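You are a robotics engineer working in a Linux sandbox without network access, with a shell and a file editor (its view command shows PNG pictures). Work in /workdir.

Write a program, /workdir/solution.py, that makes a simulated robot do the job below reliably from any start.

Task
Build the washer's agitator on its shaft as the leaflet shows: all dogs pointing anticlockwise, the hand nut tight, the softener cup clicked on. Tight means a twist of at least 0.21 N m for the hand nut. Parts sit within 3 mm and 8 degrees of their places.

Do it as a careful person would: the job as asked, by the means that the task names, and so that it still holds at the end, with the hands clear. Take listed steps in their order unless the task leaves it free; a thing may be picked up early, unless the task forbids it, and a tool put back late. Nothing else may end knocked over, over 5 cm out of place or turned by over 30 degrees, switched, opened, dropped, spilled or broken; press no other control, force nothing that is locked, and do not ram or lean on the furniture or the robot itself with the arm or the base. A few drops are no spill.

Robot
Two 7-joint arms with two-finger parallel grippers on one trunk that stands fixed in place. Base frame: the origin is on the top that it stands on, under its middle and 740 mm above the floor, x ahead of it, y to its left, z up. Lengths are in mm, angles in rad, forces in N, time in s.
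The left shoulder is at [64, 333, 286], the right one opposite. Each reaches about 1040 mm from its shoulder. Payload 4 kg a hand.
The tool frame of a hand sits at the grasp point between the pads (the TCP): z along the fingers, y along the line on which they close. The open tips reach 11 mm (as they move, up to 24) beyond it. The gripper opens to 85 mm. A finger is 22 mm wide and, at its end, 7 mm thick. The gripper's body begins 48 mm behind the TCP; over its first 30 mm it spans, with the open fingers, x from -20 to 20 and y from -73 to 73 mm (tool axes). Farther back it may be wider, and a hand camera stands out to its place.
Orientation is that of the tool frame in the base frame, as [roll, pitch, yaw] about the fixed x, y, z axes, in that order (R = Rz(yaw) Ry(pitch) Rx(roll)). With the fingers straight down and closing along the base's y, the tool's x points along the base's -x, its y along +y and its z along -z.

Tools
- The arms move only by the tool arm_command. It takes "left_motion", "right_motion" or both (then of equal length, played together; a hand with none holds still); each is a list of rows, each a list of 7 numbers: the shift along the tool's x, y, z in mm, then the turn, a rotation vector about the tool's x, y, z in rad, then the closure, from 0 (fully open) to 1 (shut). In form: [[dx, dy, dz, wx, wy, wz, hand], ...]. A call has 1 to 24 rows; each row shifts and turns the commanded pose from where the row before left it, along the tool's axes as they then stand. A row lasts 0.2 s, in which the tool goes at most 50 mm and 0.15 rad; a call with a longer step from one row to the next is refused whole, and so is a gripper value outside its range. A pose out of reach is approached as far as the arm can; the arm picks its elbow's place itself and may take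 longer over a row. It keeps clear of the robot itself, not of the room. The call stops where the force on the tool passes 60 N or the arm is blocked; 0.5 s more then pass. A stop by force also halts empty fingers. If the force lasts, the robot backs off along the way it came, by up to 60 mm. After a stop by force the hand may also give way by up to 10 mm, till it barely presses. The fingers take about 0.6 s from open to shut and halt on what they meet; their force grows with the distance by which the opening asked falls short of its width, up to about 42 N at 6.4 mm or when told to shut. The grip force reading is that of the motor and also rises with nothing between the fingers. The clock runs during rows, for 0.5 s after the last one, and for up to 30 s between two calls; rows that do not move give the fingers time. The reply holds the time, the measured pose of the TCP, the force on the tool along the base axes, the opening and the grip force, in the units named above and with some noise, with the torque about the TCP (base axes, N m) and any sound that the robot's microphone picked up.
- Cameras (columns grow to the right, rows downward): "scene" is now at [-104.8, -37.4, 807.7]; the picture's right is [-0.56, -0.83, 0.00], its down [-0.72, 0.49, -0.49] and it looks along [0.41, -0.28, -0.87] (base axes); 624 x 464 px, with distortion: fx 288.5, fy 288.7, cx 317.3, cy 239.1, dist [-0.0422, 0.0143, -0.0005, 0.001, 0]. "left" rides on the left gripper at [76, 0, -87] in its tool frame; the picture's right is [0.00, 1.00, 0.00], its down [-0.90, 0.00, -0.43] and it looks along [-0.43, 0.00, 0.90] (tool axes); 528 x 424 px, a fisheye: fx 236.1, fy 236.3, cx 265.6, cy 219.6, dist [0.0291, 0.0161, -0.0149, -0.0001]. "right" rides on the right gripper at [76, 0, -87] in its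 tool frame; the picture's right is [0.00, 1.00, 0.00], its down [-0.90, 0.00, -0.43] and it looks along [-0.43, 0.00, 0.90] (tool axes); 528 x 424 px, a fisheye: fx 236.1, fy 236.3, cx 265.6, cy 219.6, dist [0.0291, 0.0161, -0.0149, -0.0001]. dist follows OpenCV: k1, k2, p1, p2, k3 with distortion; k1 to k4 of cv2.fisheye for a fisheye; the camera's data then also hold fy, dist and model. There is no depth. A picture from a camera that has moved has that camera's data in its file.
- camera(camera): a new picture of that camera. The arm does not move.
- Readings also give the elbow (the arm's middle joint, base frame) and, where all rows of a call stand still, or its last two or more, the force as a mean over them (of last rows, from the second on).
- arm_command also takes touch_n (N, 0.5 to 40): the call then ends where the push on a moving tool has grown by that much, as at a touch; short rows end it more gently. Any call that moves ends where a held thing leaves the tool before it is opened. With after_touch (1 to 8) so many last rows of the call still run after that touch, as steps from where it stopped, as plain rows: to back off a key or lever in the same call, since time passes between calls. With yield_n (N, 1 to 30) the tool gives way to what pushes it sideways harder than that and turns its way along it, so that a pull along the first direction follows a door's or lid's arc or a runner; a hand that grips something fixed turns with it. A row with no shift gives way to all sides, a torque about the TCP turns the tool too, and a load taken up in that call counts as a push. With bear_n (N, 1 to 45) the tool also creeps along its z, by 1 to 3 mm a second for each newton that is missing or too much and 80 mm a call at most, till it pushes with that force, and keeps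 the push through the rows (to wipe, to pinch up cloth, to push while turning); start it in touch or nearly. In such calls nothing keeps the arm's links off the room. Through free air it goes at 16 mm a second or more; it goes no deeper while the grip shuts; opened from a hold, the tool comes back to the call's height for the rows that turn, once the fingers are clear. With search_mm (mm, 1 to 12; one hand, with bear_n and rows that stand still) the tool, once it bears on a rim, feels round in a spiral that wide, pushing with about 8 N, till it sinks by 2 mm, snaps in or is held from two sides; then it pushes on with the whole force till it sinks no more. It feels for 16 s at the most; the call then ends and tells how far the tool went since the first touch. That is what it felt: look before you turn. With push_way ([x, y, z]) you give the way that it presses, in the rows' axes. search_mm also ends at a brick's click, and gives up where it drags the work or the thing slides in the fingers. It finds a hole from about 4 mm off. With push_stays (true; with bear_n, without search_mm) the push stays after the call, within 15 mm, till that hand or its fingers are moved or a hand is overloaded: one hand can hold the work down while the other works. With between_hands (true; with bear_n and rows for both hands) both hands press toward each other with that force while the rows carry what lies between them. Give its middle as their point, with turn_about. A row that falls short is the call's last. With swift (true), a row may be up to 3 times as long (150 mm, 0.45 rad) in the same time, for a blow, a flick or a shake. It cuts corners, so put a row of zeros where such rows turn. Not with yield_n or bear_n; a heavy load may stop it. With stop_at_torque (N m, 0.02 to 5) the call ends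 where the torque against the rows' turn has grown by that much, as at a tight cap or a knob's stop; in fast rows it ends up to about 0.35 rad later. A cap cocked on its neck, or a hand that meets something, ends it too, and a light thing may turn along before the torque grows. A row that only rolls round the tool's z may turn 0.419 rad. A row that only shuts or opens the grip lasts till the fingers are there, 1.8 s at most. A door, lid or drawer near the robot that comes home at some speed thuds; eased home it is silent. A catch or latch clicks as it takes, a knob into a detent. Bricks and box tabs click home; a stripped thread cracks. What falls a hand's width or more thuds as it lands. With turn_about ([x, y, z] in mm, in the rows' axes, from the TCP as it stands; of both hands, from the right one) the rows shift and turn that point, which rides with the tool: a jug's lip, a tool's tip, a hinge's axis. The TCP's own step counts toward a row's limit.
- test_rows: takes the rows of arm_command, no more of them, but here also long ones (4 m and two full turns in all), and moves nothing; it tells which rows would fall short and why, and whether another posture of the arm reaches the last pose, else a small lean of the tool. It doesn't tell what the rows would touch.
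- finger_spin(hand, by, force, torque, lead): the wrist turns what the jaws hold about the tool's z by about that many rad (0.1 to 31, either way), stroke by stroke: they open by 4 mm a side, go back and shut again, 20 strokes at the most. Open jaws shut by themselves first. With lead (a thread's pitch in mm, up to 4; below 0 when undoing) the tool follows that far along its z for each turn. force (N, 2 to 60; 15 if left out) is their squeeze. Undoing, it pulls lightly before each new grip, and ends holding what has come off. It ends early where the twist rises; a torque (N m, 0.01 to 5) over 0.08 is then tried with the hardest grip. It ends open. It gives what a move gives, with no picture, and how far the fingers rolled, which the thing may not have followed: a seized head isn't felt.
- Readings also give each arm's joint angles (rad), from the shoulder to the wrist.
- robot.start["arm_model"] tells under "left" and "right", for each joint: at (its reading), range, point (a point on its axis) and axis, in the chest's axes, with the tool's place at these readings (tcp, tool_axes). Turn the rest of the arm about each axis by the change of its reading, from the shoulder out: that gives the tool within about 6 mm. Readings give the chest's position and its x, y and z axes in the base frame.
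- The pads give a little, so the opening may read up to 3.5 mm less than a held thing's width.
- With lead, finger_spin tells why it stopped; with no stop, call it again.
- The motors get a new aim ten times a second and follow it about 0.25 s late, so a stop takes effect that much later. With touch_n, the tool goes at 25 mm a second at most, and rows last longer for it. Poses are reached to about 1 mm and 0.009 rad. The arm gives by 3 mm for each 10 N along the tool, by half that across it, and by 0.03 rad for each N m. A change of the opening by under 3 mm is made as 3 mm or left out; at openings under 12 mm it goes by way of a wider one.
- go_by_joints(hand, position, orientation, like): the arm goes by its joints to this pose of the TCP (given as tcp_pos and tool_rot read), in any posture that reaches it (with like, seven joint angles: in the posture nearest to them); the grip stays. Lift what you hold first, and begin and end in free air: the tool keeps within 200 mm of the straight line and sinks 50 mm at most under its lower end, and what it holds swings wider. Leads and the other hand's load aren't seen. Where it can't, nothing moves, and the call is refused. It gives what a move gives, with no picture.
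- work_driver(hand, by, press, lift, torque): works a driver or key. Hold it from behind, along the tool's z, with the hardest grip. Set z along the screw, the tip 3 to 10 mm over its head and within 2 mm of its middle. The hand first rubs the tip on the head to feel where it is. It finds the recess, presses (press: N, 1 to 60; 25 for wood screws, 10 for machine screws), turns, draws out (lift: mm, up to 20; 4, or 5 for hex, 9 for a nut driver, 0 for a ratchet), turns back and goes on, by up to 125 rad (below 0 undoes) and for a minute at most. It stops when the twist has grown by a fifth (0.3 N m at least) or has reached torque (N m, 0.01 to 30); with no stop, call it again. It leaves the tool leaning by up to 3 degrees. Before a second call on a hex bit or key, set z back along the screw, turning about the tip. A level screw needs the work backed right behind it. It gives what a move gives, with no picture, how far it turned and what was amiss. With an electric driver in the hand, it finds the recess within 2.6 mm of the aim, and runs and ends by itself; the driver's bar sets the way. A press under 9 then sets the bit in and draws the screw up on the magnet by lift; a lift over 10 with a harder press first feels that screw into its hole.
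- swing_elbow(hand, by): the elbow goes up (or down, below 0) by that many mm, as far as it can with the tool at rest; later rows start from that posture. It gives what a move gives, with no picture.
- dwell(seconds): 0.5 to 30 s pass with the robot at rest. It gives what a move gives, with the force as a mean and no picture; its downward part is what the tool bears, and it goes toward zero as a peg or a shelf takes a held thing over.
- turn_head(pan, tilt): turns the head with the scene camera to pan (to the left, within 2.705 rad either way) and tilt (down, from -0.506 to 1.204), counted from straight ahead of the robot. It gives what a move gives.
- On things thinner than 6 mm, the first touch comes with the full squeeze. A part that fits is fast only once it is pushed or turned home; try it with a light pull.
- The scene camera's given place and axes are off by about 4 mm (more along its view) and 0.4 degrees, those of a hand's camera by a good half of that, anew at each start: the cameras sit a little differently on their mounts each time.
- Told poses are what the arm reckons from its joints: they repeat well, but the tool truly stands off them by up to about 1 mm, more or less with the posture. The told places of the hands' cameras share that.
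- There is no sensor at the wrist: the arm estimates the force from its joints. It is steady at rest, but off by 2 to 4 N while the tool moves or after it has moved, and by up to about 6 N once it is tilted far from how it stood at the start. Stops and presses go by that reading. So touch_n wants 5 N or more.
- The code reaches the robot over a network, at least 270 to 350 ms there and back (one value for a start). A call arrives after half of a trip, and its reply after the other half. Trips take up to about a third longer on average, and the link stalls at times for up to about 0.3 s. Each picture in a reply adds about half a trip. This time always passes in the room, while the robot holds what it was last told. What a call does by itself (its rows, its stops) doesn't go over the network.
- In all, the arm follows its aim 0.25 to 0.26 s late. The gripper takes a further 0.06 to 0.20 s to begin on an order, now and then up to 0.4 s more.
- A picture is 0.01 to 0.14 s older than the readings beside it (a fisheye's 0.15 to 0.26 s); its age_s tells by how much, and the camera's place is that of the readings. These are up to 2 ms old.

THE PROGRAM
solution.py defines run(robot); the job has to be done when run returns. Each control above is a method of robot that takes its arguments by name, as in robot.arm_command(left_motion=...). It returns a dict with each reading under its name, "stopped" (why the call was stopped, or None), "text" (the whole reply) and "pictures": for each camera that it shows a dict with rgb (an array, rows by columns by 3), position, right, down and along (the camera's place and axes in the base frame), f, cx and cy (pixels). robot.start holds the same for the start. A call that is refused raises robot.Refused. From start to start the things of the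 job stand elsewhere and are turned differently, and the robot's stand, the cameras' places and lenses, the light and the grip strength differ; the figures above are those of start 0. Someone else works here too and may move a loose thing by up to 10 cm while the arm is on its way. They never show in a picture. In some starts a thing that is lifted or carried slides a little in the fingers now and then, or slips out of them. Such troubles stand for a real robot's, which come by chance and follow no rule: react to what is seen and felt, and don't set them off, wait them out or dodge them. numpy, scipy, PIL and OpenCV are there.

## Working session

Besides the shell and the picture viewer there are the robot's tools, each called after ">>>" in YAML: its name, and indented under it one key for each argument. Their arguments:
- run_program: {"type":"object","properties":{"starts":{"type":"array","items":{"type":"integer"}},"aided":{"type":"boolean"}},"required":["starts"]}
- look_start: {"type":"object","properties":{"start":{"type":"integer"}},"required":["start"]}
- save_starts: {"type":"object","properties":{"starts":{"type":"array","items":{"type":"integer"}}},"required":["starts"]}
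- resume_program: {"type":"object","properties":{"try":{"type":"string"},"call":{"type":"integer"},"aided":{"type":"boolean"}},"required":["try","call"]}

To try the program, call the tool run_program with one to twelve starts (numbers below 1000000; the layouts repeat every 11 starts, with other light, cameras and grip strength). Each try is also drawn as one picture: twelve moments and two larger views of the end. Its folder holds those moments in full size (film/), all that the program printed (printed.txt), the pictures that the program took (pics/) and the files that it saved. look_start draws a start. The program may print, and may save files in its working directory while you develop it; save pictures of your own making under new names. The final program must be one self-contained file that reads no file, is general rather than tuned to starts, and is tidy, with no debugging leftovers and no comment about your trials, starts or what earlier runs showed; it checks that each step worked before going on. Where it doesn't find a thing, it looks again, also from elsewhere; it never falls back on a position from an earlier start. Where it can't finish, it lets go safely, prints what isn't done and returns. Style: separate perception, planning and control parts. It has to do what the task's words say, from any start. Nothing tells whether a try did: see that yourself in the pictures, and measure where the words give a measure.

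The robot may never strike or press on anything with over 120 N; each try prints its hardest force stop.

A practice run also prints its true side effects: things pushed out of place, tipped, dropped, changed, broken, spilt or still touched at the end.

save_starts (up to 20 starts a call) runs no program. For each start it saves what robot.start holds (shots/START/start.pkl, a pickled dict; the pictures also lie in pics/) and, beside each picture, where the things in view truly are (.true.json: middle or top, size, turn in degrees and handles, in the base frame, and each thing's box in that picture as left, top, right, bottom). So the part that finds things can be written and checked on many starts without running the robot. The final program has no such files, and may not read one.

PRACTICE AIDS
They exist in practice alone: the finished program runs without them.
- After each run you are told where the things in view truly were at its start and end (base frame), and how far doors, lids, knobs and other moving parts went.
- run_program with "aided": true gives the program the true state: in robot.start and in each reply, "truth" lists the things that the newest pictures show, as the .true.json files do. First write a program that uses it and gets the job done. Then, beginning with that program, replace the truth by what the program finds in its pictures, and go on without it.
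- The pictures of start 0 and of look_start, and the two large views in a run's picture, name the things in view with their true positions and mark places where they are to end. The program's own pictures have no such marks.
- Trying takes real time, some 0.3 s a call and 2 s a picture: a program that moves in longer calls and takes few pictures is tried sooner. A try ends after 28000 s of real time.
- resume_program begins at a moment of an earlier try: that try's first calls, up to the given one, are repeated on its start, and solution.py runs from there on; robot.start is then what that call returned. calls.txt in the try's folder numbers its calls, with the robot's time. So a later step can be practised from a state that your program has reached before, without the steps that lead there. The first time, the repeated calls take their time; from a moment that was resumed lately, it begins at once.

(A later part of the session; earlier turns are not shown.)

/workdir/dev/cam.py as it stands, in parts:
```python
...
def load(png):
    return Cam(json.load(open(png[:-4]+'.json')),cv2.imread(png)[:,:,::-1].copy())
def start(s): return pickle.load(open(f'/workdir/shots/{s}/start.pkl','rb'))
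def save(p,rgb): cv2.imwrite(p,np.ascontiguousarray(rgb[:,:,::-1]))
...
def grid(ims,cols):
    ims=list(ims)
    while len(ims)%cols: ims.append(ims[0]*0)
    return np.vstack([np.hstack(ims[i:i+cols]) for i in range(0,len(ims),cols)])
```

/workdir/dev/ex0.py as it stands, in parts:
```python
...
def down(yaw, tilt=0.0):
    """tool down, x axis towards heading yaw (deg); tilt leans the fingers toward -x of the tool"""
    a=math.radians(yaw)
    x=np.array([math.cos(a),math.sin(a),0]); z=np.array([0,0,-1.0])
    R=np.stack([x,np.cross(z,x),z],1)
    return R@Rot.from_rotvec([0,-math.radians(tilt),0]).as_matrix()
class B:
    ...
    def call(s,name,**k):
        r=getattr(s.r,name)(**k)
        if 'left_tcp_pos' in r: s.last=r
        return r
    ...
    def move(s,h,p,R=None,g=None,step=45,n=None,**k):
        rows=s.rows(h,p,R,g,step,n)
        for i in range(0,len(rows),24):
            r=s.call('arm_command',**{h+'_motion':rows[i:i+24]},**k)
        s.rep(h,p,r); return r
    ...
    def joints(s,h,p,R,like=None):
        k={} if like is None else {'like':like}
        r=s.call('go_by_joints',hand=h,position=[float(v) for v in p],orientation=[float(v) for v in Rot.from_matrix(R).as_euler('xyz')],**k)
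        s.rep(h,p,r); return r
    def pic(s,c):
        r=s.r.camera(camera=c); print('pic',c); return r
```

View /workdir/tmp/a.png

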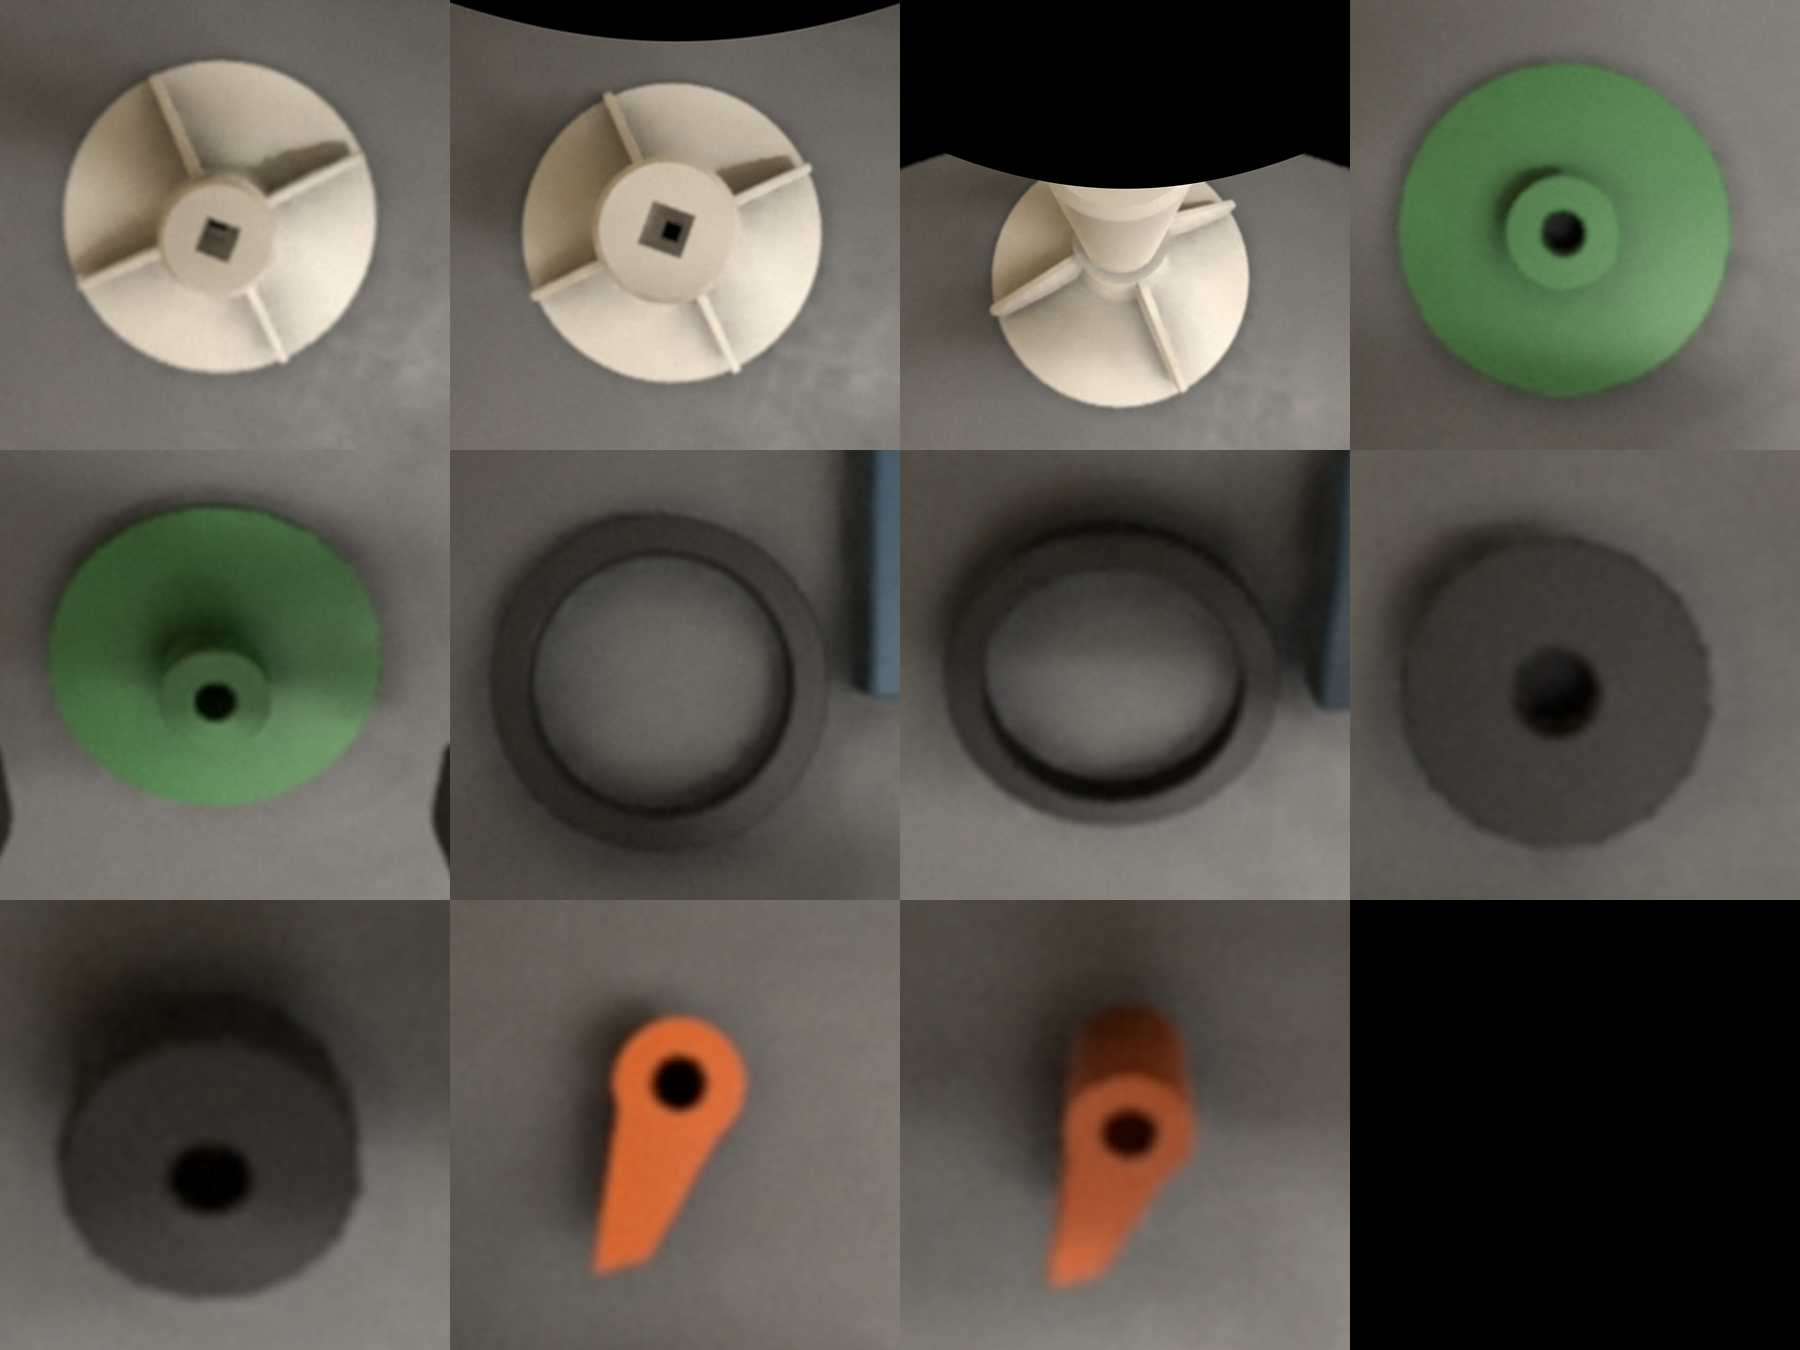

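View /workdir/tmp/b.png

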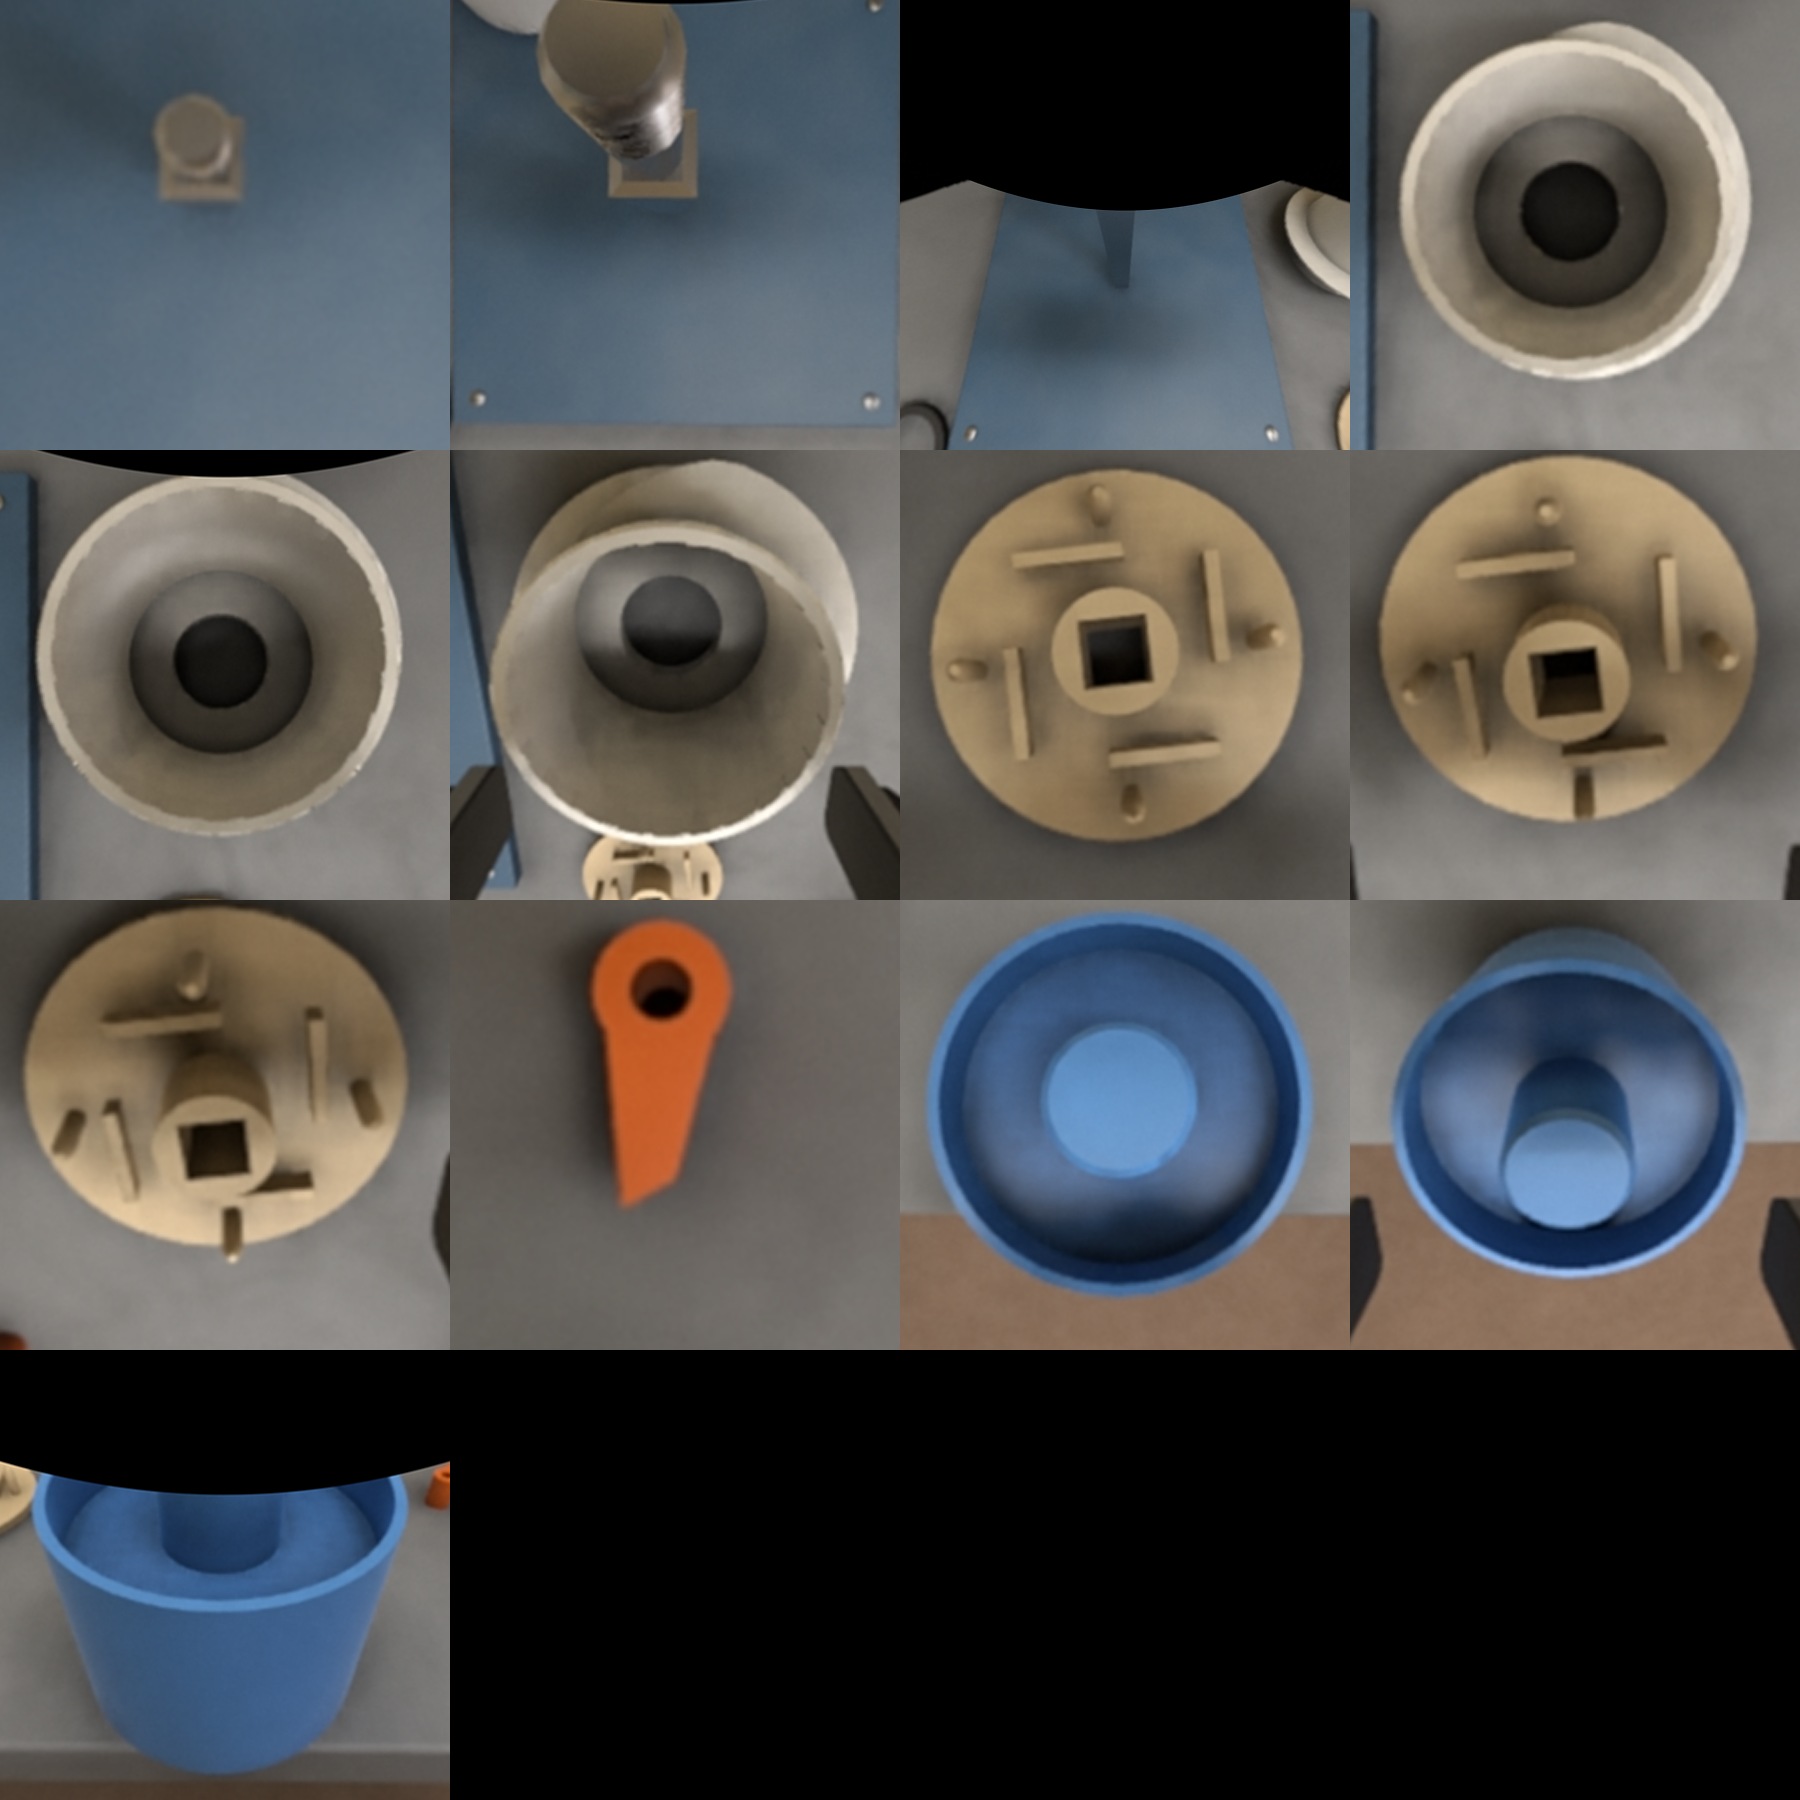

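```bash
cd /workdir; cat dev/ex0.py > solution.py; cat >> solution.py <<'EOF'
def run(robot):
    b=B(robot)
    h='left'
    b.move('right',[350,-560,420],down(180))
    b.move(h,[400,-100,420],down(180))
    b.joints(h,[400,-100,380],down(0,30)); b.pic(h)
    b.move(h,[330,-250,200],down(0,55)); b.pic(h)
    b.move(h,[330,-250,100],down(0,55)); b.pic(h)
    b.move(h,[330,-250,200],down(0,55))
    b.move(h,[330,0,200],down(0,55)); b.pic(h)
    b.move(h,[400,0,300],down(0,0)); 
    print('settle')
    for p in ([300,-200,300],[310,-200,300],[311,-200,300],[311.5,-200,300],[311.5,-199,300],[311.5,-199,290],[250,-199,290]):
        b.move(h,p,down(0,0))
        for i in range(3):
            r=b.call('dwell',seconds=0.5); print('   ',r['t'],r[h+'_tcp_pos'],r[h+'_tool_rot'],r[h+'_contact_force'])
    for i in range(3):
        r=b.call('arm_command',left_motion=[[0,0,0,0,0,0,0]]); print(' zero  ',r['t'],r[h+'_tcp_pos'],r[h+'_tool_rot'],r[h+'_contact_force'])
    for d in [0.3]*6+[-0.3]*8:
        r=b.call('arm_command',left_motion=[[d,0,0,0,0,0,0]]); print(' small ',d,r['t'],r[h+'_tcp_pos'],r[h+'_tool_rot'],r[h+'_contact_force'])
    for g in (0.2,0.4,0.6,0.8,0.9,1.0,0.85,0.0):
        r=b.call('arm_command',left_motion=[[0,0,0,0,0,0,g]]); print(' grip ',g,r['t'],r[h+'_tcp_pos'],r[h+'_grip_width'],r[h+'_grasp_force']); b.pic(h)
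EOF
```

```text
(no output)
```

>>> run_program:
  starts: [4]

```text
start 4: the program crashed; ended at 5 s after 3 calls; force stops 0; side effects: none; picture: runs/005_start4/film.png
truly, at the start (base frame, mm): vaned base middle [65.0, -567.0, 83.0], turned 93.0 degrees; thrust ring middle [305.0, -302.0, 4.0], turned -108.0 degrees; spiral auger middle [161.0, 14.0, 47.0], turned 72.0 degrees; drive cam middle [303.0, -87.0, 12.0], turned 97.0 degrees; agitator dog middle [63.0, -100.0, 9.0], turned 55.0 degrees; agitator dog middle [-93.0, 27.0, 9.0], turned -16.0 degrees; agitator dog middle [265.0, -215.0, 9.0], turned -9.0 degrees; agitator dog middle [298.0, 6.0, 9.0], turned -74.0 degrees; dog retainer middle [292.0, -452.0, 8.0], turned -13.0 degrees; hand nut middle [133.0, -418.0, 9.0], turned -68.0 degrees; softener cup middle [233.0, 166.0, 48.0], turned 179.0 degrees
truly, at the end (base frame, mm): vaned base middle [65.0, -567.0, 83.0], turned 93.0 degrees; thrust ring middle [305.0, -302.0, 4.0], turned -108.0 degrees; spiral auger middle [161.0, 14.0, 47.0], turned 72.0 degrees; drive cam middle [303.0, -87.0, 12.0], turned 97.0 degrees; agitator dog middle [63.0, -100.0, 9.0], turned 55.0 degrees; agitator dog middle [-93.0, 27.0, 9.0], turned -16.0 degrees; agitator dog middle [265.0, -215.0, 9.0], turned -9.0 degrees; agitator dog middle [298.0, 6.0, 9.0], turned -74.0 degrees; dog retainer middle [292.0, -452.0, 8.0], turned -13.0 degrees; hand nut middle [133.0, -418.0, 9.0], turned -68.0 degrees; softener cup middle [233.0, 166.0, 48.0], turned 179.0 degrees
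right to [ 350 -560  420] at [350.4, -559.4, 421.5] [-3.142, 0.0, 3.142] F [-0.2, 0.8, -1.0] w 85.1 q [1.527, -0.675, 1.25, 1.372, 0.686, 1.925, 3.06] None [] t 2.6
left to [ 400 -100  420] at [399.3, -100.3, 420.3] [3.136, 0.0, -3.14] F [-0.1, 0.7, 0.6] w 85.1 q [0.876, 0.651, -0.082, 0.567, 0.056, 1.929, 2.218] None [] t 4.1
Traceback (most recent call last):
  File "solution.py", line 46, in run
    b.joints(h,[400,-100,380],down(0,30)); b.pic(h)
    ~~~~~~~~^^^^^^^^^^^^^^^^^^^^^^^^^^^^^
  File "solution.py", line 37, in joints
    r=s.call('go_by_joints',hand=h,position=[float(v) for v in p],orientation=[float(v) for v in Rot.from_matrix(R).as_euler('xyz')],**k)
  File "solution.py", line 15, in call
    r=getattr(s.r,name)(**k)
Refused: it found no way there; nothing moved
```

```bash
cd /workdir/dev; cat > kin.py <<'EOF'
import numpy as np, math
from scipy.spatial.transform import Rotation as Rot
def rodr(a,t):
    K=np.array([[0,-a[2],a[1]],[a[2],0,-a[0]],[-a[1],a[0],0]]); return np.eye(3)+math.sin(t)*K+(1-math.cos(t))*K@K
def down(yaw, tilt=0.0):
    a=math.radians(yaw)
    x=np.array([math.cos(a),math.sin(a),0]); z=np.array([0,0,-1.0])
    R=np.stack([x,np.cross(z,x),z],1)
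    return R@Rot.from_rotvec([0,-math.radians(tilt),0]).as_matrix()
class Kin:
    def __init__(s,start,h):
        m=start['arm_model'][h]; c=np.array(start['chest position'])
        s.q0=np.array(m['at']); s.lim=np.array(m['range']); s.pt=np.array(m['point'])+c
        s.ax=np.array(m['axis']); s.ax/=np.linalg.norm(s.ax,axis=1,keepdims=True)
        s.tcp=np.array(m['tcp'])+c; u,_,v=np.linalg.svd(np.array(m['tool_axes']).T); s.Rt=u@v
    def fk(s,q):
        R=np.eye(3); t=np.zeros(3); P=[];A=[]
        for i in range(7):
            P.append(R@s.pt[i]+t); A.append(R@s.ax[i])
            Ri=rodr(s.ax[i],q[i]-s.q0[i]); t=t+R@(s.pt[i]-Ri@s.pt[i]); R=R@Ri
        return R@s.tcp+t,R@s.Rt,np.array(P),np.array(A)
    def ik(s,p,R,q,it=60):
        q=np.array(q,float)
        for _ in range(it):
            pp,RR,P,A=s.fk(q); e=np.r_[(p-pp)/300,Rot.from_matrix(R@RR.T).as_rotvec()]
            if np.linalg.norm(e)<1e-4: return q,True
            J=np.vstack([np.cross(A,pp-P).T/300,A.T])
            free=np.ones(7,bool)
            for k in range(3):
                Jf=J*free; dq=Jf.T@np.linalg.solve(Jf@Jf.T+1e-4*np.eye(6),e); dq*=min(1,0.4/np.abs(dq).max())
                bad=free&((q+dq<s.lim[:,0])&(dq<0)|(q+dq>s.lim[:,1])&(dq>0))
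                if not bad.any(): break
                free&=~bad
            q=np.clip(q+dq,s.lim[:,0],s.lim[:,1])
        return q,False
EOF
python3 -c "
from kin import *; from cam import start
s=start(0)
for h in ('left','right'):
    k=Kin(s,h); p,R,P,A=k.fk(np.zeros(7)); print(h,np.round(p,1)); print(np.round(R,3)); print(np.round(np.hstack([P,A]),2))
k=Kin(s,'left')
for q,t in [([0.314, 1.223, -0.082, 0.747, -0.103, 1.662, 2.793],[551.2, 99.2, 40.3]),([1.241, 0.452, 0.003, 1.998, 0.003, 0.686, 1.895],[185.8, -34.6, 112.2])]: print(k.fk(q)[0]-t)
k=Kin(s,'right')
for q,t in [([-0.881, -0.049, 0.098, 2.41, 0.485, 1.131, 0.693],[19.3, -499.9, 214.0])]: print(k.fk(q)[0]-t)
for z in (10,50,100,150,200,250,300,350,400,450):
    ok=[r for r in range(40,800,10) if k.ik(np.array([60+r,-330,z]),down(180),[0,0.3,0,1.6,0,1.2,0])[1]]
    print(z,ok[0],ok[-1])
"
```

```text
left [  60.1  328.5 1330.5]
[[-1. -0.  0.]
 [ 0. -1. -0.]
 [ 0. -0.  1.]]
[[ 6.00000e+01  3.29900e+02  1.57500e+02  0.00000e+00  0.00000e+00
  -1.00000e+00]
 [ 5.99900e+01  3.35300e+02  2.85800e+02  0.00000e+00  1.00000e+00
   0.00000e+00]
 [ 5.99900e+01  3.41630e+02  4.96240e+02  0.00000e+00  0.00000e+00
   1.00000e+00]
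 [ 5.99700e+01  3.35260e+02  7.06640e+02  0.00000e+00  1.00000e+00
  -0.00000e+00]
 [ 6.00400e+01  3.28950e+02  9.15090e+02  0.00000e+00  0.00000e+00
   1.00000e+00]
 [ 6.00400e+01  3.28730e+02  1.02102e+03  0.00000e+00  1.00000e+00
  -0.00000e+00]
 [ 6.01000e+01  3.28520e+02  1.18852e+03  0.00000e+00 -0.00000e+00
   1.00000e+00]]
right [  60.1 -328.7 1330.4]
[[-1.  0. -0.]
 [-0. -1.  0.]
 [-0.  0.  1.]]
[[ 6.00000e+01 -3.30100e+02  1.57500e+02  0.00000e+00  0.00000e+00
   1.00000e+00]
 [ 5.99700e+01 -3.35440e+02  2.85800e+02 -0.00000e+00  1.00000e+00
   0.00000e+00]
 [ 6.00200e+01 -3.41870e+02  4.96250e+02  0.00000e+00 -0.00000e+00
  -1.00000e+00]
 [ 5.99800e+01 -3.35440e+02  7.06600e+02 -0.00000e+00  1.00000e+00
  -0.00000e+00]
 [ 6.00200e+01 -3.29070e+02  9.15020e+02 -0.00000e+00 -0.00000e+00
  -1.00000e+00]
 [ 6.00200e+01 -3.28900e+02  1.02092e+03 -0.00000e+00  1.00000e+00
  -0.00000e+00]
 [ 5.99900e+01 -3.28740e+02  1.18832e+03  0.00000e+00 -0.00000e+00
  -1.00000e+00]]
[0.03138412 0.33844639 0.02205269]
[-0.46091681 -0.51539369  0.47542582]
[-0.29219956 -0.22738487  0.11356427]
10 240 730
50 230 720
100 200 720
150 160 710
200 100 690
250 40 680
300 40 650
350 40 630
400 40 590
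450 40 530
```

```bash
cd /workdir; cat dev/ex0.py > solution.py; cat >> solution.py <<'EOF'
def run(robot):
    b=B(robot)
    h='left'
    b.move('right',[350,-560,420],down(180))
    b.joints(h,[350,-50,330],down(-20,0)); b.pic(h)
    b.move(h,[270,-200,200],down(0,20)); b.pic(h)
    b.move(h,[240,-160,110],down(20,40)); b.pic(h)
    b.move(h,[240,-160,200],down(20,30))
    b.move(h,[300,0,230],down(0,40)); b.pic(h)
    b.move(h,[400,0,300],down(0,0)); 
    print('settle')
    for p in ([300,-150,300],[310,-150,300],[311,-150,300],[311.5,-150,300],[311.5,-149,300],[311.5,-149,290],[250,-149,290]):
        b.move(h,p,down(0,0))
        for i in range(3):
            r=b.call('dwell',seconds=0.5); print('   ',r['t'],r[h+'_tcp_pos'],r[h+'_tool_rot'],r[h+'_contact_force'])
    for i in range(3):
        r=b.call('arm_command',left_motion=[[0,0,0,0,0,0,0]]); print(' zero  ',r['t'],r[h+'_tcp_pos'],r[h+'_tool_rot'],r[h+'_contact_force'])
    for d in [0.3]*6+[-0.3]*8:
        r=b.call('arm_command',left_motion=[[d,0,0,0,0,0,0]]); print(' small ',d,r['t'],r[h+'_tcp_pos'],r[h+'_tool_rot'],r[h+'_contact_force'])
    for g in (0.2,0.4,0.6,0.8,0.9,1.0,0.85,0.0):
        r=b.call('arm_command',left_motion=[[0,0,0,0,0,0,g]]); print(' grip ',g,r['t'],r[h+'_tcp_pos'],r[h+'_grip_width'],r[h+'_grasp_force']); b.pic(h)
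EOF
```

```text
(no output)
```

>>> run_program:
  starts: [4]

```text
start 4: the program ran to its end; ended at 90 s after 72 calls; force stops 0; side effects: none; picture: runs/006_start4/film.png
truly, at the start (base frame, mm): vaned base middle [65.0, -567.0, 83.0], turned 93.0 degrees; thrust ring middle [305.0, -302.0, 4.0], turned -108.0 degrees; spiral auger middle [161.0, 14.0, 47.0], turned 72.0 degrees; drive cam middle [303.0, -87.0, 12.0], turned 97.0 degrees; agitator dog middle [63.0, -100.0, 9.0], turned 55.0 degrees; agitator dog middle [-93.0, 27.0, 9.0], turned -16.0 degrees; agitator dog middle [265.0, -215.0, 9.0], turned -9.0 degrees; agitator dog middle [298.0, 6.0, 9.0], turned -74.0 degrees; dog retainer middle [292.0, -452.0, 8.0], turned -13.0 degrees; hand nut middle [133.0, -418.0, 9.0], turned -68.0 degrees; softener cup middle [233.0, 166.0, 48.0], turned 179.0 degrees
truly, at the end (base frame, mm): vaned base middle [65.0, -567.0, 83.0], turned 93.0 degrees; thrust ring middle [305.0, -302.0, 4.0], turned -108.0 degrees; spiral auger middle [161.0, 14.0, 47.0], turned 72.0 degrees; drive cam middle [303.0, -87.0, 12.0], turned 97.0 degrees; agitator dog middle [63.0, -100.0, 9.0], turned 55.0 degrees; agitator dog middle [-93.0, 27.0, 9.0], turned -16.0 degrees; agitator dog middle [265.0, -215.0, 9.0], turned -9.0 degrees; agitator dog middle [298.0, 6.0, 9.0], turned -74.0 degrees; dog retainer middle [292.0, -452.0, 8.0], turned -13.0 degrees; hand nut middle [133.0, -418.0, 9.0], turned -68.0 degrees; softener cup middle [233.0, 166.0, 48.0], turned 179.0 degrees
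0.8, -149.4, 290.1] [-3.138, -0.002, 0.0] F [0.0, -1.3, 1.5] w 85.1 q [1.45, 0.635, 0.724, 1.134, -0.401, 1.51, -0.803] None [] t 48.8
    50.1 [310.8, -149.2, 290.3] [-3.138, -0.002, 0.0] [-0.1, -1.2, 1.4]
    51.4 [310.8, -149.2, 290.3] [-3.138, -0.002, 0.0] [0.0, -1.3, 1.6]
    52.8 [310.8, -149.1, 290.3] [-3.138, -0.002, 0.0] [-0.1, -1.2, 1.5]
left to [ 250 -149  290] at [250.4, -148.7, 289.5] [-3.14, 0.0, 0.0] F [1.1, -0.7, 0.7] w 85.1 q [1.599, 0.572, 0.742, 1.25, -0.375, 1.459, -0.897] None [] t 54.0
    55.3 [250.7, -149.0, 289.3] [-3.138, 0.002, 0.0] [1.3, -0.7, 0.1]
    56.6 [250.7, -149.0, 289.3] [-3.138, 0.002, 0.0] [1.2, -0.7, 0.0]
    57.9 [250.7, -149.0, 289.3] [-3.138, 0.002, 0.0] [1.2, -0.7, 0.0]
 zero   59.0 [250.7, -149.0, 289.3] [-3.138, 0.002, 0.0] [1.2, -0.8, 0.0]
 zero   60.0 [250.7, -149.0, 289.3] [-3.138, 0.002, 0.0] [1.1, -0.8, 0.0]
 zero   61.0 [250.7, -149.0, 289.3] [-3.138, 0.002, 0.0] [1.2, -0.8, 0.0]
 small  0.3 62.0 [250.7, -149.0, 289.3] [-3.138, 0.002, 0.0] [1.2, -0.8, 0.1]
 small  0.3 63.0 [250.7, -149.0, 289.3] [-3.138, 0.002, 0.0] [1.2, -0.7, 0.1]
 small  0.3 64.1 [250.7, -149.0, 289.3] [-3.138, 0.002, 0.0] [1.2, -0.7, 0.1]
 small  0.3 65.1 [251.5, -149.5, 289.5] [-3.138, 0.002, 0.0] [0.4, -0.4, -0.8]
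 small  0.3 66.1 [251.5, -149.5, 289.5] [-3.138, 0.002, 0.0] [0.5, -0.4, -0.9]
 small  0.3 67.1 [251.9, -148.5, 289.4] [-3.138, 0.002, 0.0] [0.6, -0.6, 0.1]
 small  -0.3 68.2 [251.8, -148.6, 289.5] [-3.138, 0.002, 0.0] [0.6, -0.6, 0.1]
 small  -0.3 69.2 [251.9, -148.6, 289.4] [-3.138, 0.002, 0.0] [0.5, -0.8, 0.1]
 small  -0.3 70.2 [251.4, -149.5, 290.6] [-3.138, 0.002, 0.0] [0.9, -0.1, 0.3]
 small  -0.3 71.2 [251.4, -149.4, 290.5] [-3.138, 0.002, 0.0] [0.9, -0.1, 0.2]
 small  -0.3 72.2 [250.5, -148.8, 290.2] [-3.138, 0.002, 0.0] [0.6, 0.1, 0.7]
 small  -0.3 73.3 [250.6, -148.9, 290.3] [-3.138, 0.002, 0.0] [0.6, 0.2, 0.8]
 small  -0.3 74.3 [250.6, -148.9, 290.3] [-3.138, 0.002, 0.0] [0.7, 0.1, 0.8]
 small  -0.3 75.3 [249.7, -149.7, 290.4] [-3.138, 0.002, 0.0] [1.3, -0.3, 0.9]
 grip  0.2 76.7 [249.8, -149.6, 290.2] 68.5 0.1
pic left
 grip  0.4 78.6 [249.8, -149.6, 290.1] 51.1 0.1
pic left
 grip  0.6 80.3 [249.8, -149.6, 290.1] 34.4 0.1
pic left
 grip  0.8 82.1 [249.8, -149.6, 290.1] 17.0 0.0
pic left
 grip  0.9 83.8 [249.8, -149.6, 290.0] 8.9 0.0
pic left
 grip  1.0 85.5 [249.8, -149.6, 290.0] 0.0 34.1
pic left
 grip  0.85 87.4 [249.8, -149.6, 289.9] 12.9 0.1
pic left
 grip  0.0 89.5 [249.7, -149.6, 289.9] 84.7 0.2
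pic left
```

```bash
cd /workdir/dev; head -42 ../runs/006_start4/printed.txt | cut -c1-200; python3 -c "
from cam import *
import glob
fs=sorted(glob.glob('../runs/006_start4/pics/*_left.png'))[1:]
save('../tmp/a.png',grid([cv2.resize(load(f).rgb[::-1,::-1],None,fx=1.7,fy=1.7,interpolation=cv2.INTER_CUBIC) for f in fs[:4]],2))
save('../tmp/b.png',grid([load(f).rgb for f in fs[4:]],3))
"
```

```text
right to [ 350 -560  420] at [350.1, -560.2, 419.6] [3.138, -0.002, -3.141] F [-0.2, 1.0, 0.2] w 85.1 q [1.525, -0.679, 1.253, 1.375, 0.684, 1.922, 3.061] None [] t 2.1
left to [350 -50 330] at [350.4, -50.3, 330.2] [3.138, 0.002, -0.351] F [-0.1, 0.3, 1.4] w 85.1 q [1.367, 0.459, 0.752, 1.29, -0.311, 1.51, -0.298] None [] t 10.6
pic left
left to [ 270 -200  200] at [269.9, -200.0, 198.8] [-3.136, 0.342, 0.005] F [-0.2, 0.0, 1.1] w 85.1 q [1.292, 0.881, 0.623, 1.0, -0.709, 1.639, -0.757] None [] t 13.0
pic left
left to [ 240 -160  110] at [239.7, -160.0, 110.2] [3.141, 0.707, 0.353] F [-1.1, -1.0, -0.6] w 85.1 q [1.133, 0.922, 0.518, 1.433, -1.016, 1.464, -0.628] None [] t 15.1
pic left
left to [ 240 -160  200] at [240.5, -159.7, 200.0] [3.14, 0.519, 0.343] F [-0.5, -0.7, -1.5] w 85.1 q [1.281, 0.738, 0.641, 1.382, -0.864, 1.501, -0.834] None [] t 16.8
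left to [300   0 230] at [299.6, -0.1, 230.6] [3.136, 0.694, 0.002] F [-0.6, -1.9, -0.7] w 85.1 q [0.96, 0.731, 0.581, 1.372, -0.635, 1.819, -0.316] None [] t 18.4
pic left
left to [400   0 300] at [400.8, -1.1, 298.6] [-3.138, 0.007, -0.004] F [1.0, -0.4, 0.7] w 85.1 q [1.246, 0.476, 0.778, 1.379, -0.332, 1.426, -0.471] None [] t 20.7
settle
left to [ 300 -150  300] at [300.0, -149.2, 299.7] [-3.138, -0.001, 0.0] F [-0.2, -0.3, 1.3] w 85.1 q [1.477, 0.62, 0.735, 1.133, -0.398, 1.529, -0.822] None [] t 23.1
    24.4 [300.0, -149.2, 299.6] [-3.138, -0.001, 0.0] [-0.3, -0.2, 1.2]
    25.7 [300.0, -149.1, 299.6] [-3.138, -0.001, 0.0] [-0.3, -0.2, 1.2]
    27.1 [300.0, -149.2, 299.6] [-3.138, -0.001, 0.0] [-0.3, -0.2, 1.1]
left to [ 310 -150  300] at [308.7, -150.8, 300.4] [-3.138, -0.001, 0.0] F [0.5, -1.5, 0.8] w 85.1 q [1.452, 0.634, 0.731, 1.107, -0.401, 1.541, -0.812] None [] t 28.8
    30.2 [308.8, -150.7, 300.5] [-3.138, -0.001, 0.0] [0.5, -1.5, 0.8]
    31.5 [308.8, -150.7, 300.5] [-3.138, -0.001, 0.0] [0.5, -1.5, 0.9]
    32.8 [308.8, -150.7, 300.5] [-3.138, -0.001, 0.0] [0.4, -1.5, 0.8]
left to [ 311 -150  300] at [311.4, -150.1, 299.3] [3.138, 0.005, 0.0] F [-0.8, 0.4, 1.9] w 85.1 q [1.442, 0.632, 0.728, 1.11, -0.408, 1.536, -0.805] None [] t 33.8
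    35.1 [311.3, -150.2, 299.5] [3.138, 0.003, 0.0] [-0.8, 0.4, 1.9]
    36.5 [311.3, -150.2, 299.5] [3.138, 0.003, 0.0] [-0.9, 0.4, 1.9]
    37.8 [311.3, -150.2, 299.5] [3.138, 0.003, 0.0] [-0.8, 0.4, 1.9]
left to [ 311.5 -150.   300. ] at [312.0, -149.1, 300.8] [3.138, 0.003, 0.0] F [0.0, -0.3, 1.2] w 85.1 q [1.442, 0.63, 0.728, 1.11, -0.407, 1.538, -0.803] None [] t 38.8
    40.1 [311.8, -149.2, 300.7] [3.138, 0.003, 0.0] [0.0, -0.4, 1.3]
    41.5 [311.8, -149.2, 300.7] [3.138, 0.003, 0.0] [0.0, -0.3, 1.3]
    42.8 [311.8, -149.2, 300.7] [3.138, 0.003, 0.0] [0.0, -0.3, 1.3]
left to [ 311.5 -149.   300. ] at [311.4, -149.3, 299.7] [3.142, -0.008, 0.0] F [1.2, 0.0, 0.9] w 85.1 q [1.452, 0.627, 0.731, 1.119, -0.398, 1.525, -0.808] None [] t 43.8
    45.1 [311.6, -149.4, 299.7] [3.14, -0.008, 0.0] [1.1, 0.1, 1.0]
    46.5 [311.6, -149.4, 299.7] [3.14, -0.008, 0.0] [1.1, 0.0, 1.0]
    47.8 [311.6, -149.4, 299.7] [3.14, -0.008, 0.0] [1.1, 0.0, 0.9]
left to [ 311.5 -149.   290. ] at [310.8, -149.4, 290.1] [-3.138, -0.002, 0.0] F [0.0, -1.3, 1.5] w 85.1 q [1.45, 0.635, 0.724, 1.134, -0.401, 1.51, -0.803] None [] t 48.8
    50.1 [310.8, -149.2, 290.3] [-3.138, -0.002, 0.0] [-0.1, -1.2, 1.4]
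    51.4 [310.8, -149.2, 290.3] [-3.138, -0.002, 0.0] [0.0, -1.3, 1.6]
    52.8 [310.8, -149.1, 290.3] [-3.138, -0.002, 0.0] [-0.1, -1.2, 1.5]
left to [ 250 -149  290] at [250.4, -148.7, 289.5] [-3.14, 0.0, 0.0] F [1.1, -0.7, 0.7] w 85.1 q [1.599, 0.572, 0.742, 1.25, -0.375, 1.459, -0.897] None [] t 54.0
    55.3 [250.7, -149.0, 289.3] [-3.138, 0.002, 0.0] [1.3, -0.7, 0.1]
    56.6 [250.7, -149.0, 289.3] [-3.138, 0.002, 0.0] [1.2, -0.7, 0.0]
    57.9 [250.7, -149.0, 289.3] [-3.138, 0.002, 0.0] [1.2, -0.7, 0.0]
 zero   59.0 [250.7, -149.0, 289.3] [-3.138, 0.002, 0.0] [1.2, -0.8, 0.0]
 zero   60.0 [250.7, -149.0, 289.3] [-3.138, 0.002, 0.0] [1.1, -0.8, 0.0]
```

View /workdir/tmp/a.png

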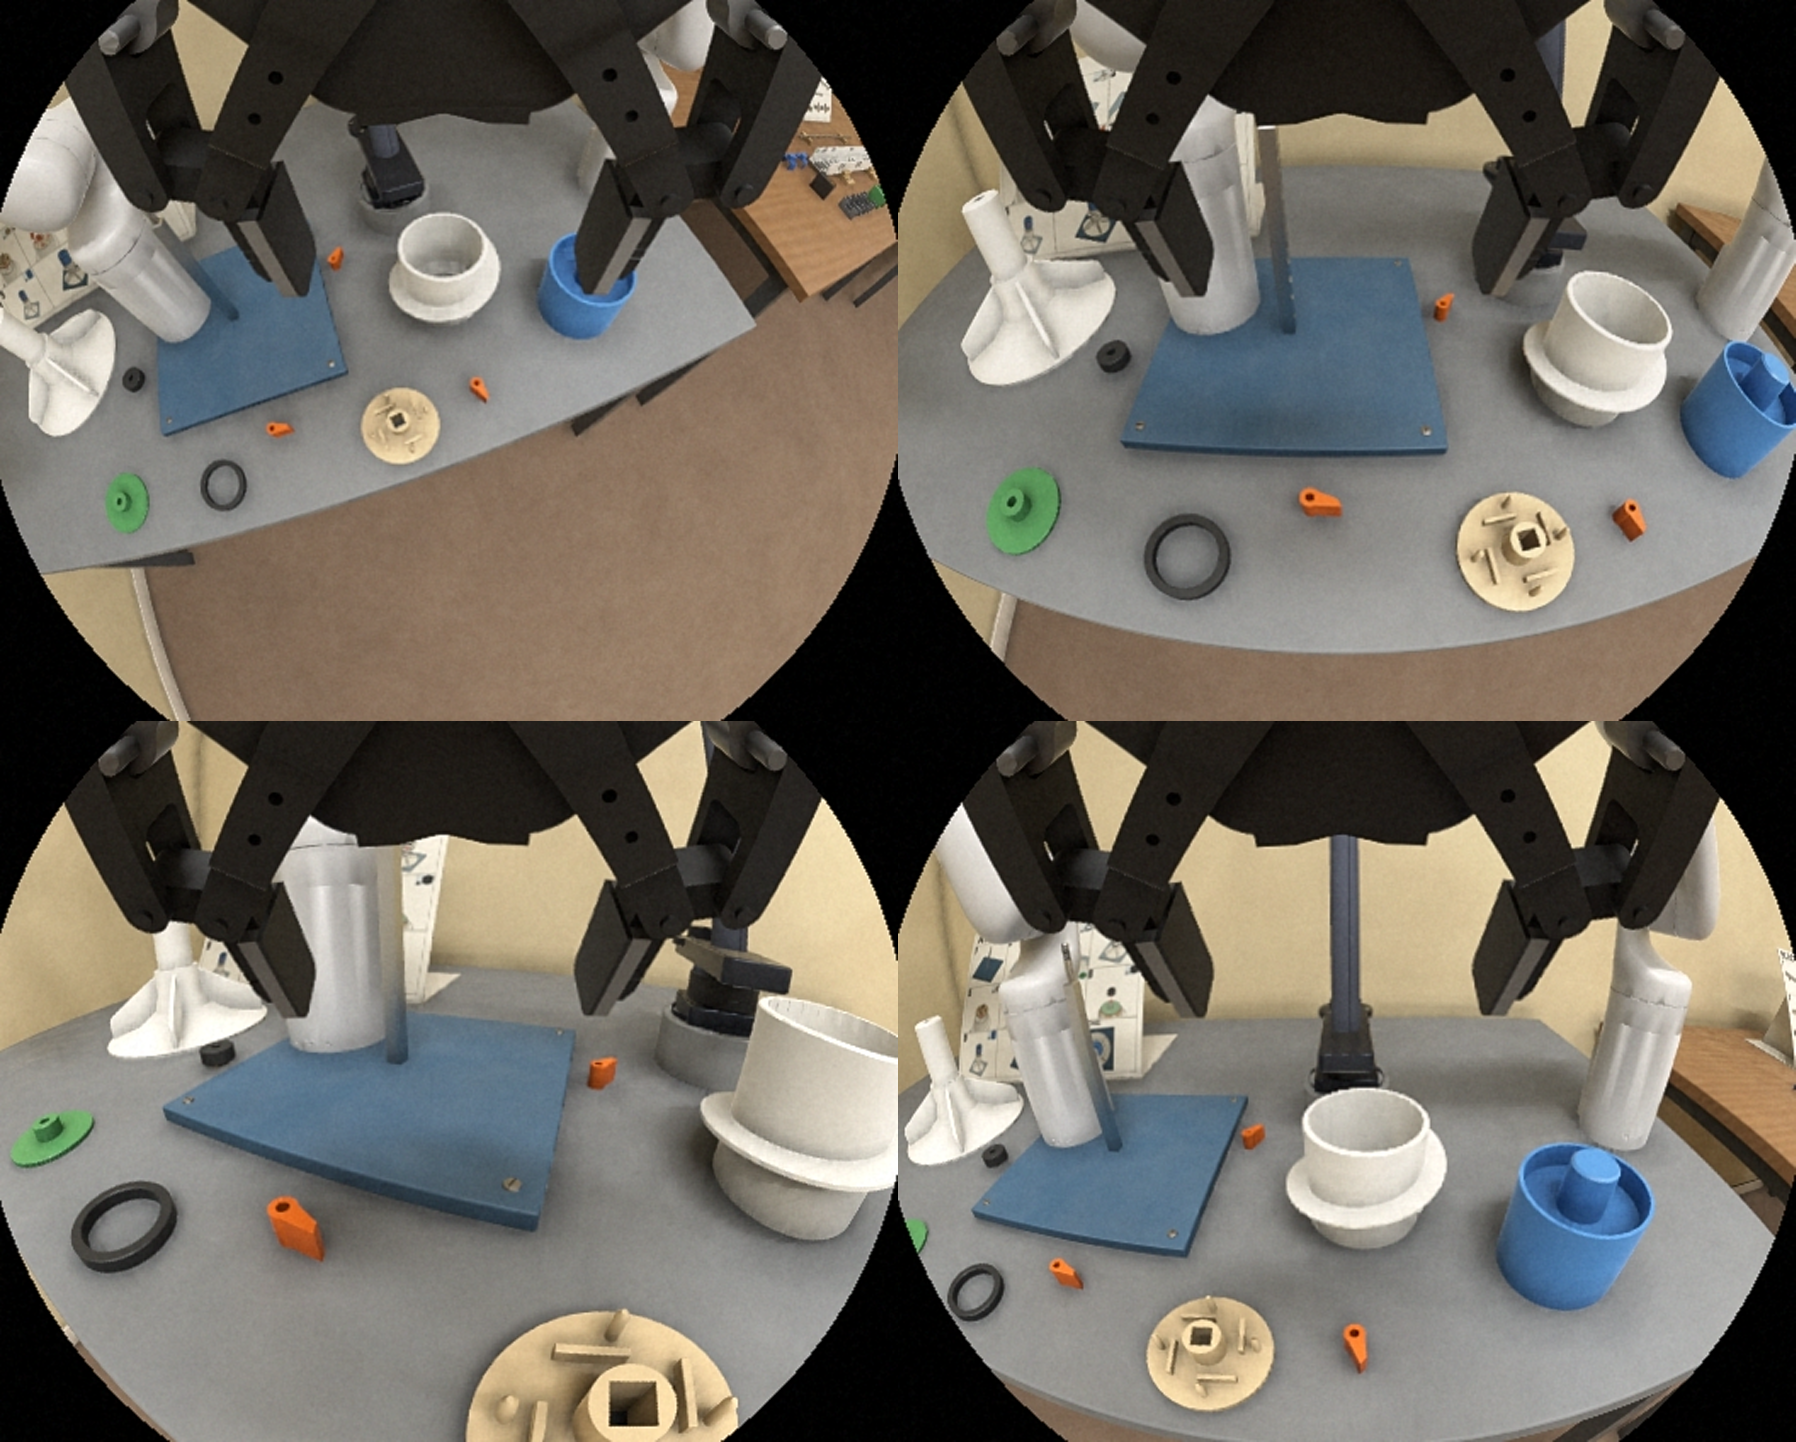

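```bash
cd /workdir; cat dev/ex0.py > solution.py; cat >> solution.py <<'EOF'
def run(robot):
    b=B(robot)
    h='left'
    b.move('right',[330,-560,400],down(180))
    b.joints(h,[350,-50,380],down(0,0))
    # shaft from the side; the hand stays beside / below the camera
    b.move(h,[290,-150,300],down(45,30)); b.pic(h)
    b.move(h,[260,-190,240],down(45,45)); b.pic(h)
    b.move(h,[255,-195,205],down(45,55)); b.pic(h)
    b.move(h,[255,-195,140],down(45,55)); b.pic(h)
    b.move(h,[300,-150,200],down(45,45))
    b.move(h,[350,50,200],down(45,45))
    b.move(h,[235,35,60],down(45,60)); b.pic(h)
    b.move(h,[235,35,200],down(45,45))
    b.move(h,[400,0,150],down(0,45))
    b.move(h,[375,-45,25],down(0,50)); b.pic(h)
    b.move(h,[350,-45,45],down(0,50)); b.pic(h)
    b.move(h,[400,0,300],down(0,0))
    h='right'
    b.joints(h,[100,-580,330],down(0,30))
    b.move(h,[-20,-560,200],down(0,0)); b.pic(h)
    for y in (-540,-640):
        b.move(h,[-45,y,170],down(0,-10)); b.pic(h)
        b.move(h,[-62,y,168],down(0,10)); b.pic(h)
    b.move(h,[0,-640,300],down(0,0))
    b.move(h,[200,-600,400],down(0,0))
EOF
cd dev; python3 -c "
from cam import *
c=load('../runs/003_start0/pics/007_right.png'); c2=load('../runs/003_start0/pics/009_right.png');c3=load('../runs/003_start0/pics/012_right.png')
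def tri(obs):
    A=np.zeros((3,3));b=np.zeros(3)
    for c,P in obs:
        d=P-c.pos;d/=np.linalg.norm(d);M=np.eye(3)-np.outer(d,d);A+=M;b+=M@c.pos
    return np.linalg.solve(A,b)
o=np.array((-75,-586,133.));u=np.array((0.05,1,0));v=np.array((0.5,0,-0.866))
W=lambda x,y:o+(x-460)*.5*u+(y-340)*.5*v
print(tri([(c,W(558,360)),(c2,W(1478-920,360)),(c3,W(560,1040-680))]))
print(tri([(c,W(705,542)),(c2,W(1624-920,540)),(c3,W(705,1221-680))]))
print(tri([(c,W(365,340)),(c2,W(1284-920,340)),(c3,W(365,1020-680))]))
print(tri([(c,W(563,145)),(c2,W(1483-920,145))]))
"
```

```text
[ -67.03764627 -536.86002927  124.7779355 ]
[ -18.69742499 -463.53840843   45.83871639]
[ -77.63600717 -633.70494782  132.78719691]
[-121.175 -534.5    217.435]
```

```bash
cd /workdir; python3 - <<'EOF'
s=open('solution.py').read()
i=s.index("    b.move(h,[-20,-560,200]")
s=s[:i]+'''    b.move(h,[0,-560,200],down(0,35))
    for y in (-550,-635):
        b.move(h,[-25,y,105],down(0,40)); b.pic(h)
        b.move(h,[-35,y,122],down(0,40)); b.pic(h)
    b.move(h,[0,-640,300],down(0,0))
    b.move(h,[200,-600,400],down(0,0))
'''
open('solution.py','w').write(s)
EOF
```

```text
(no output)
```

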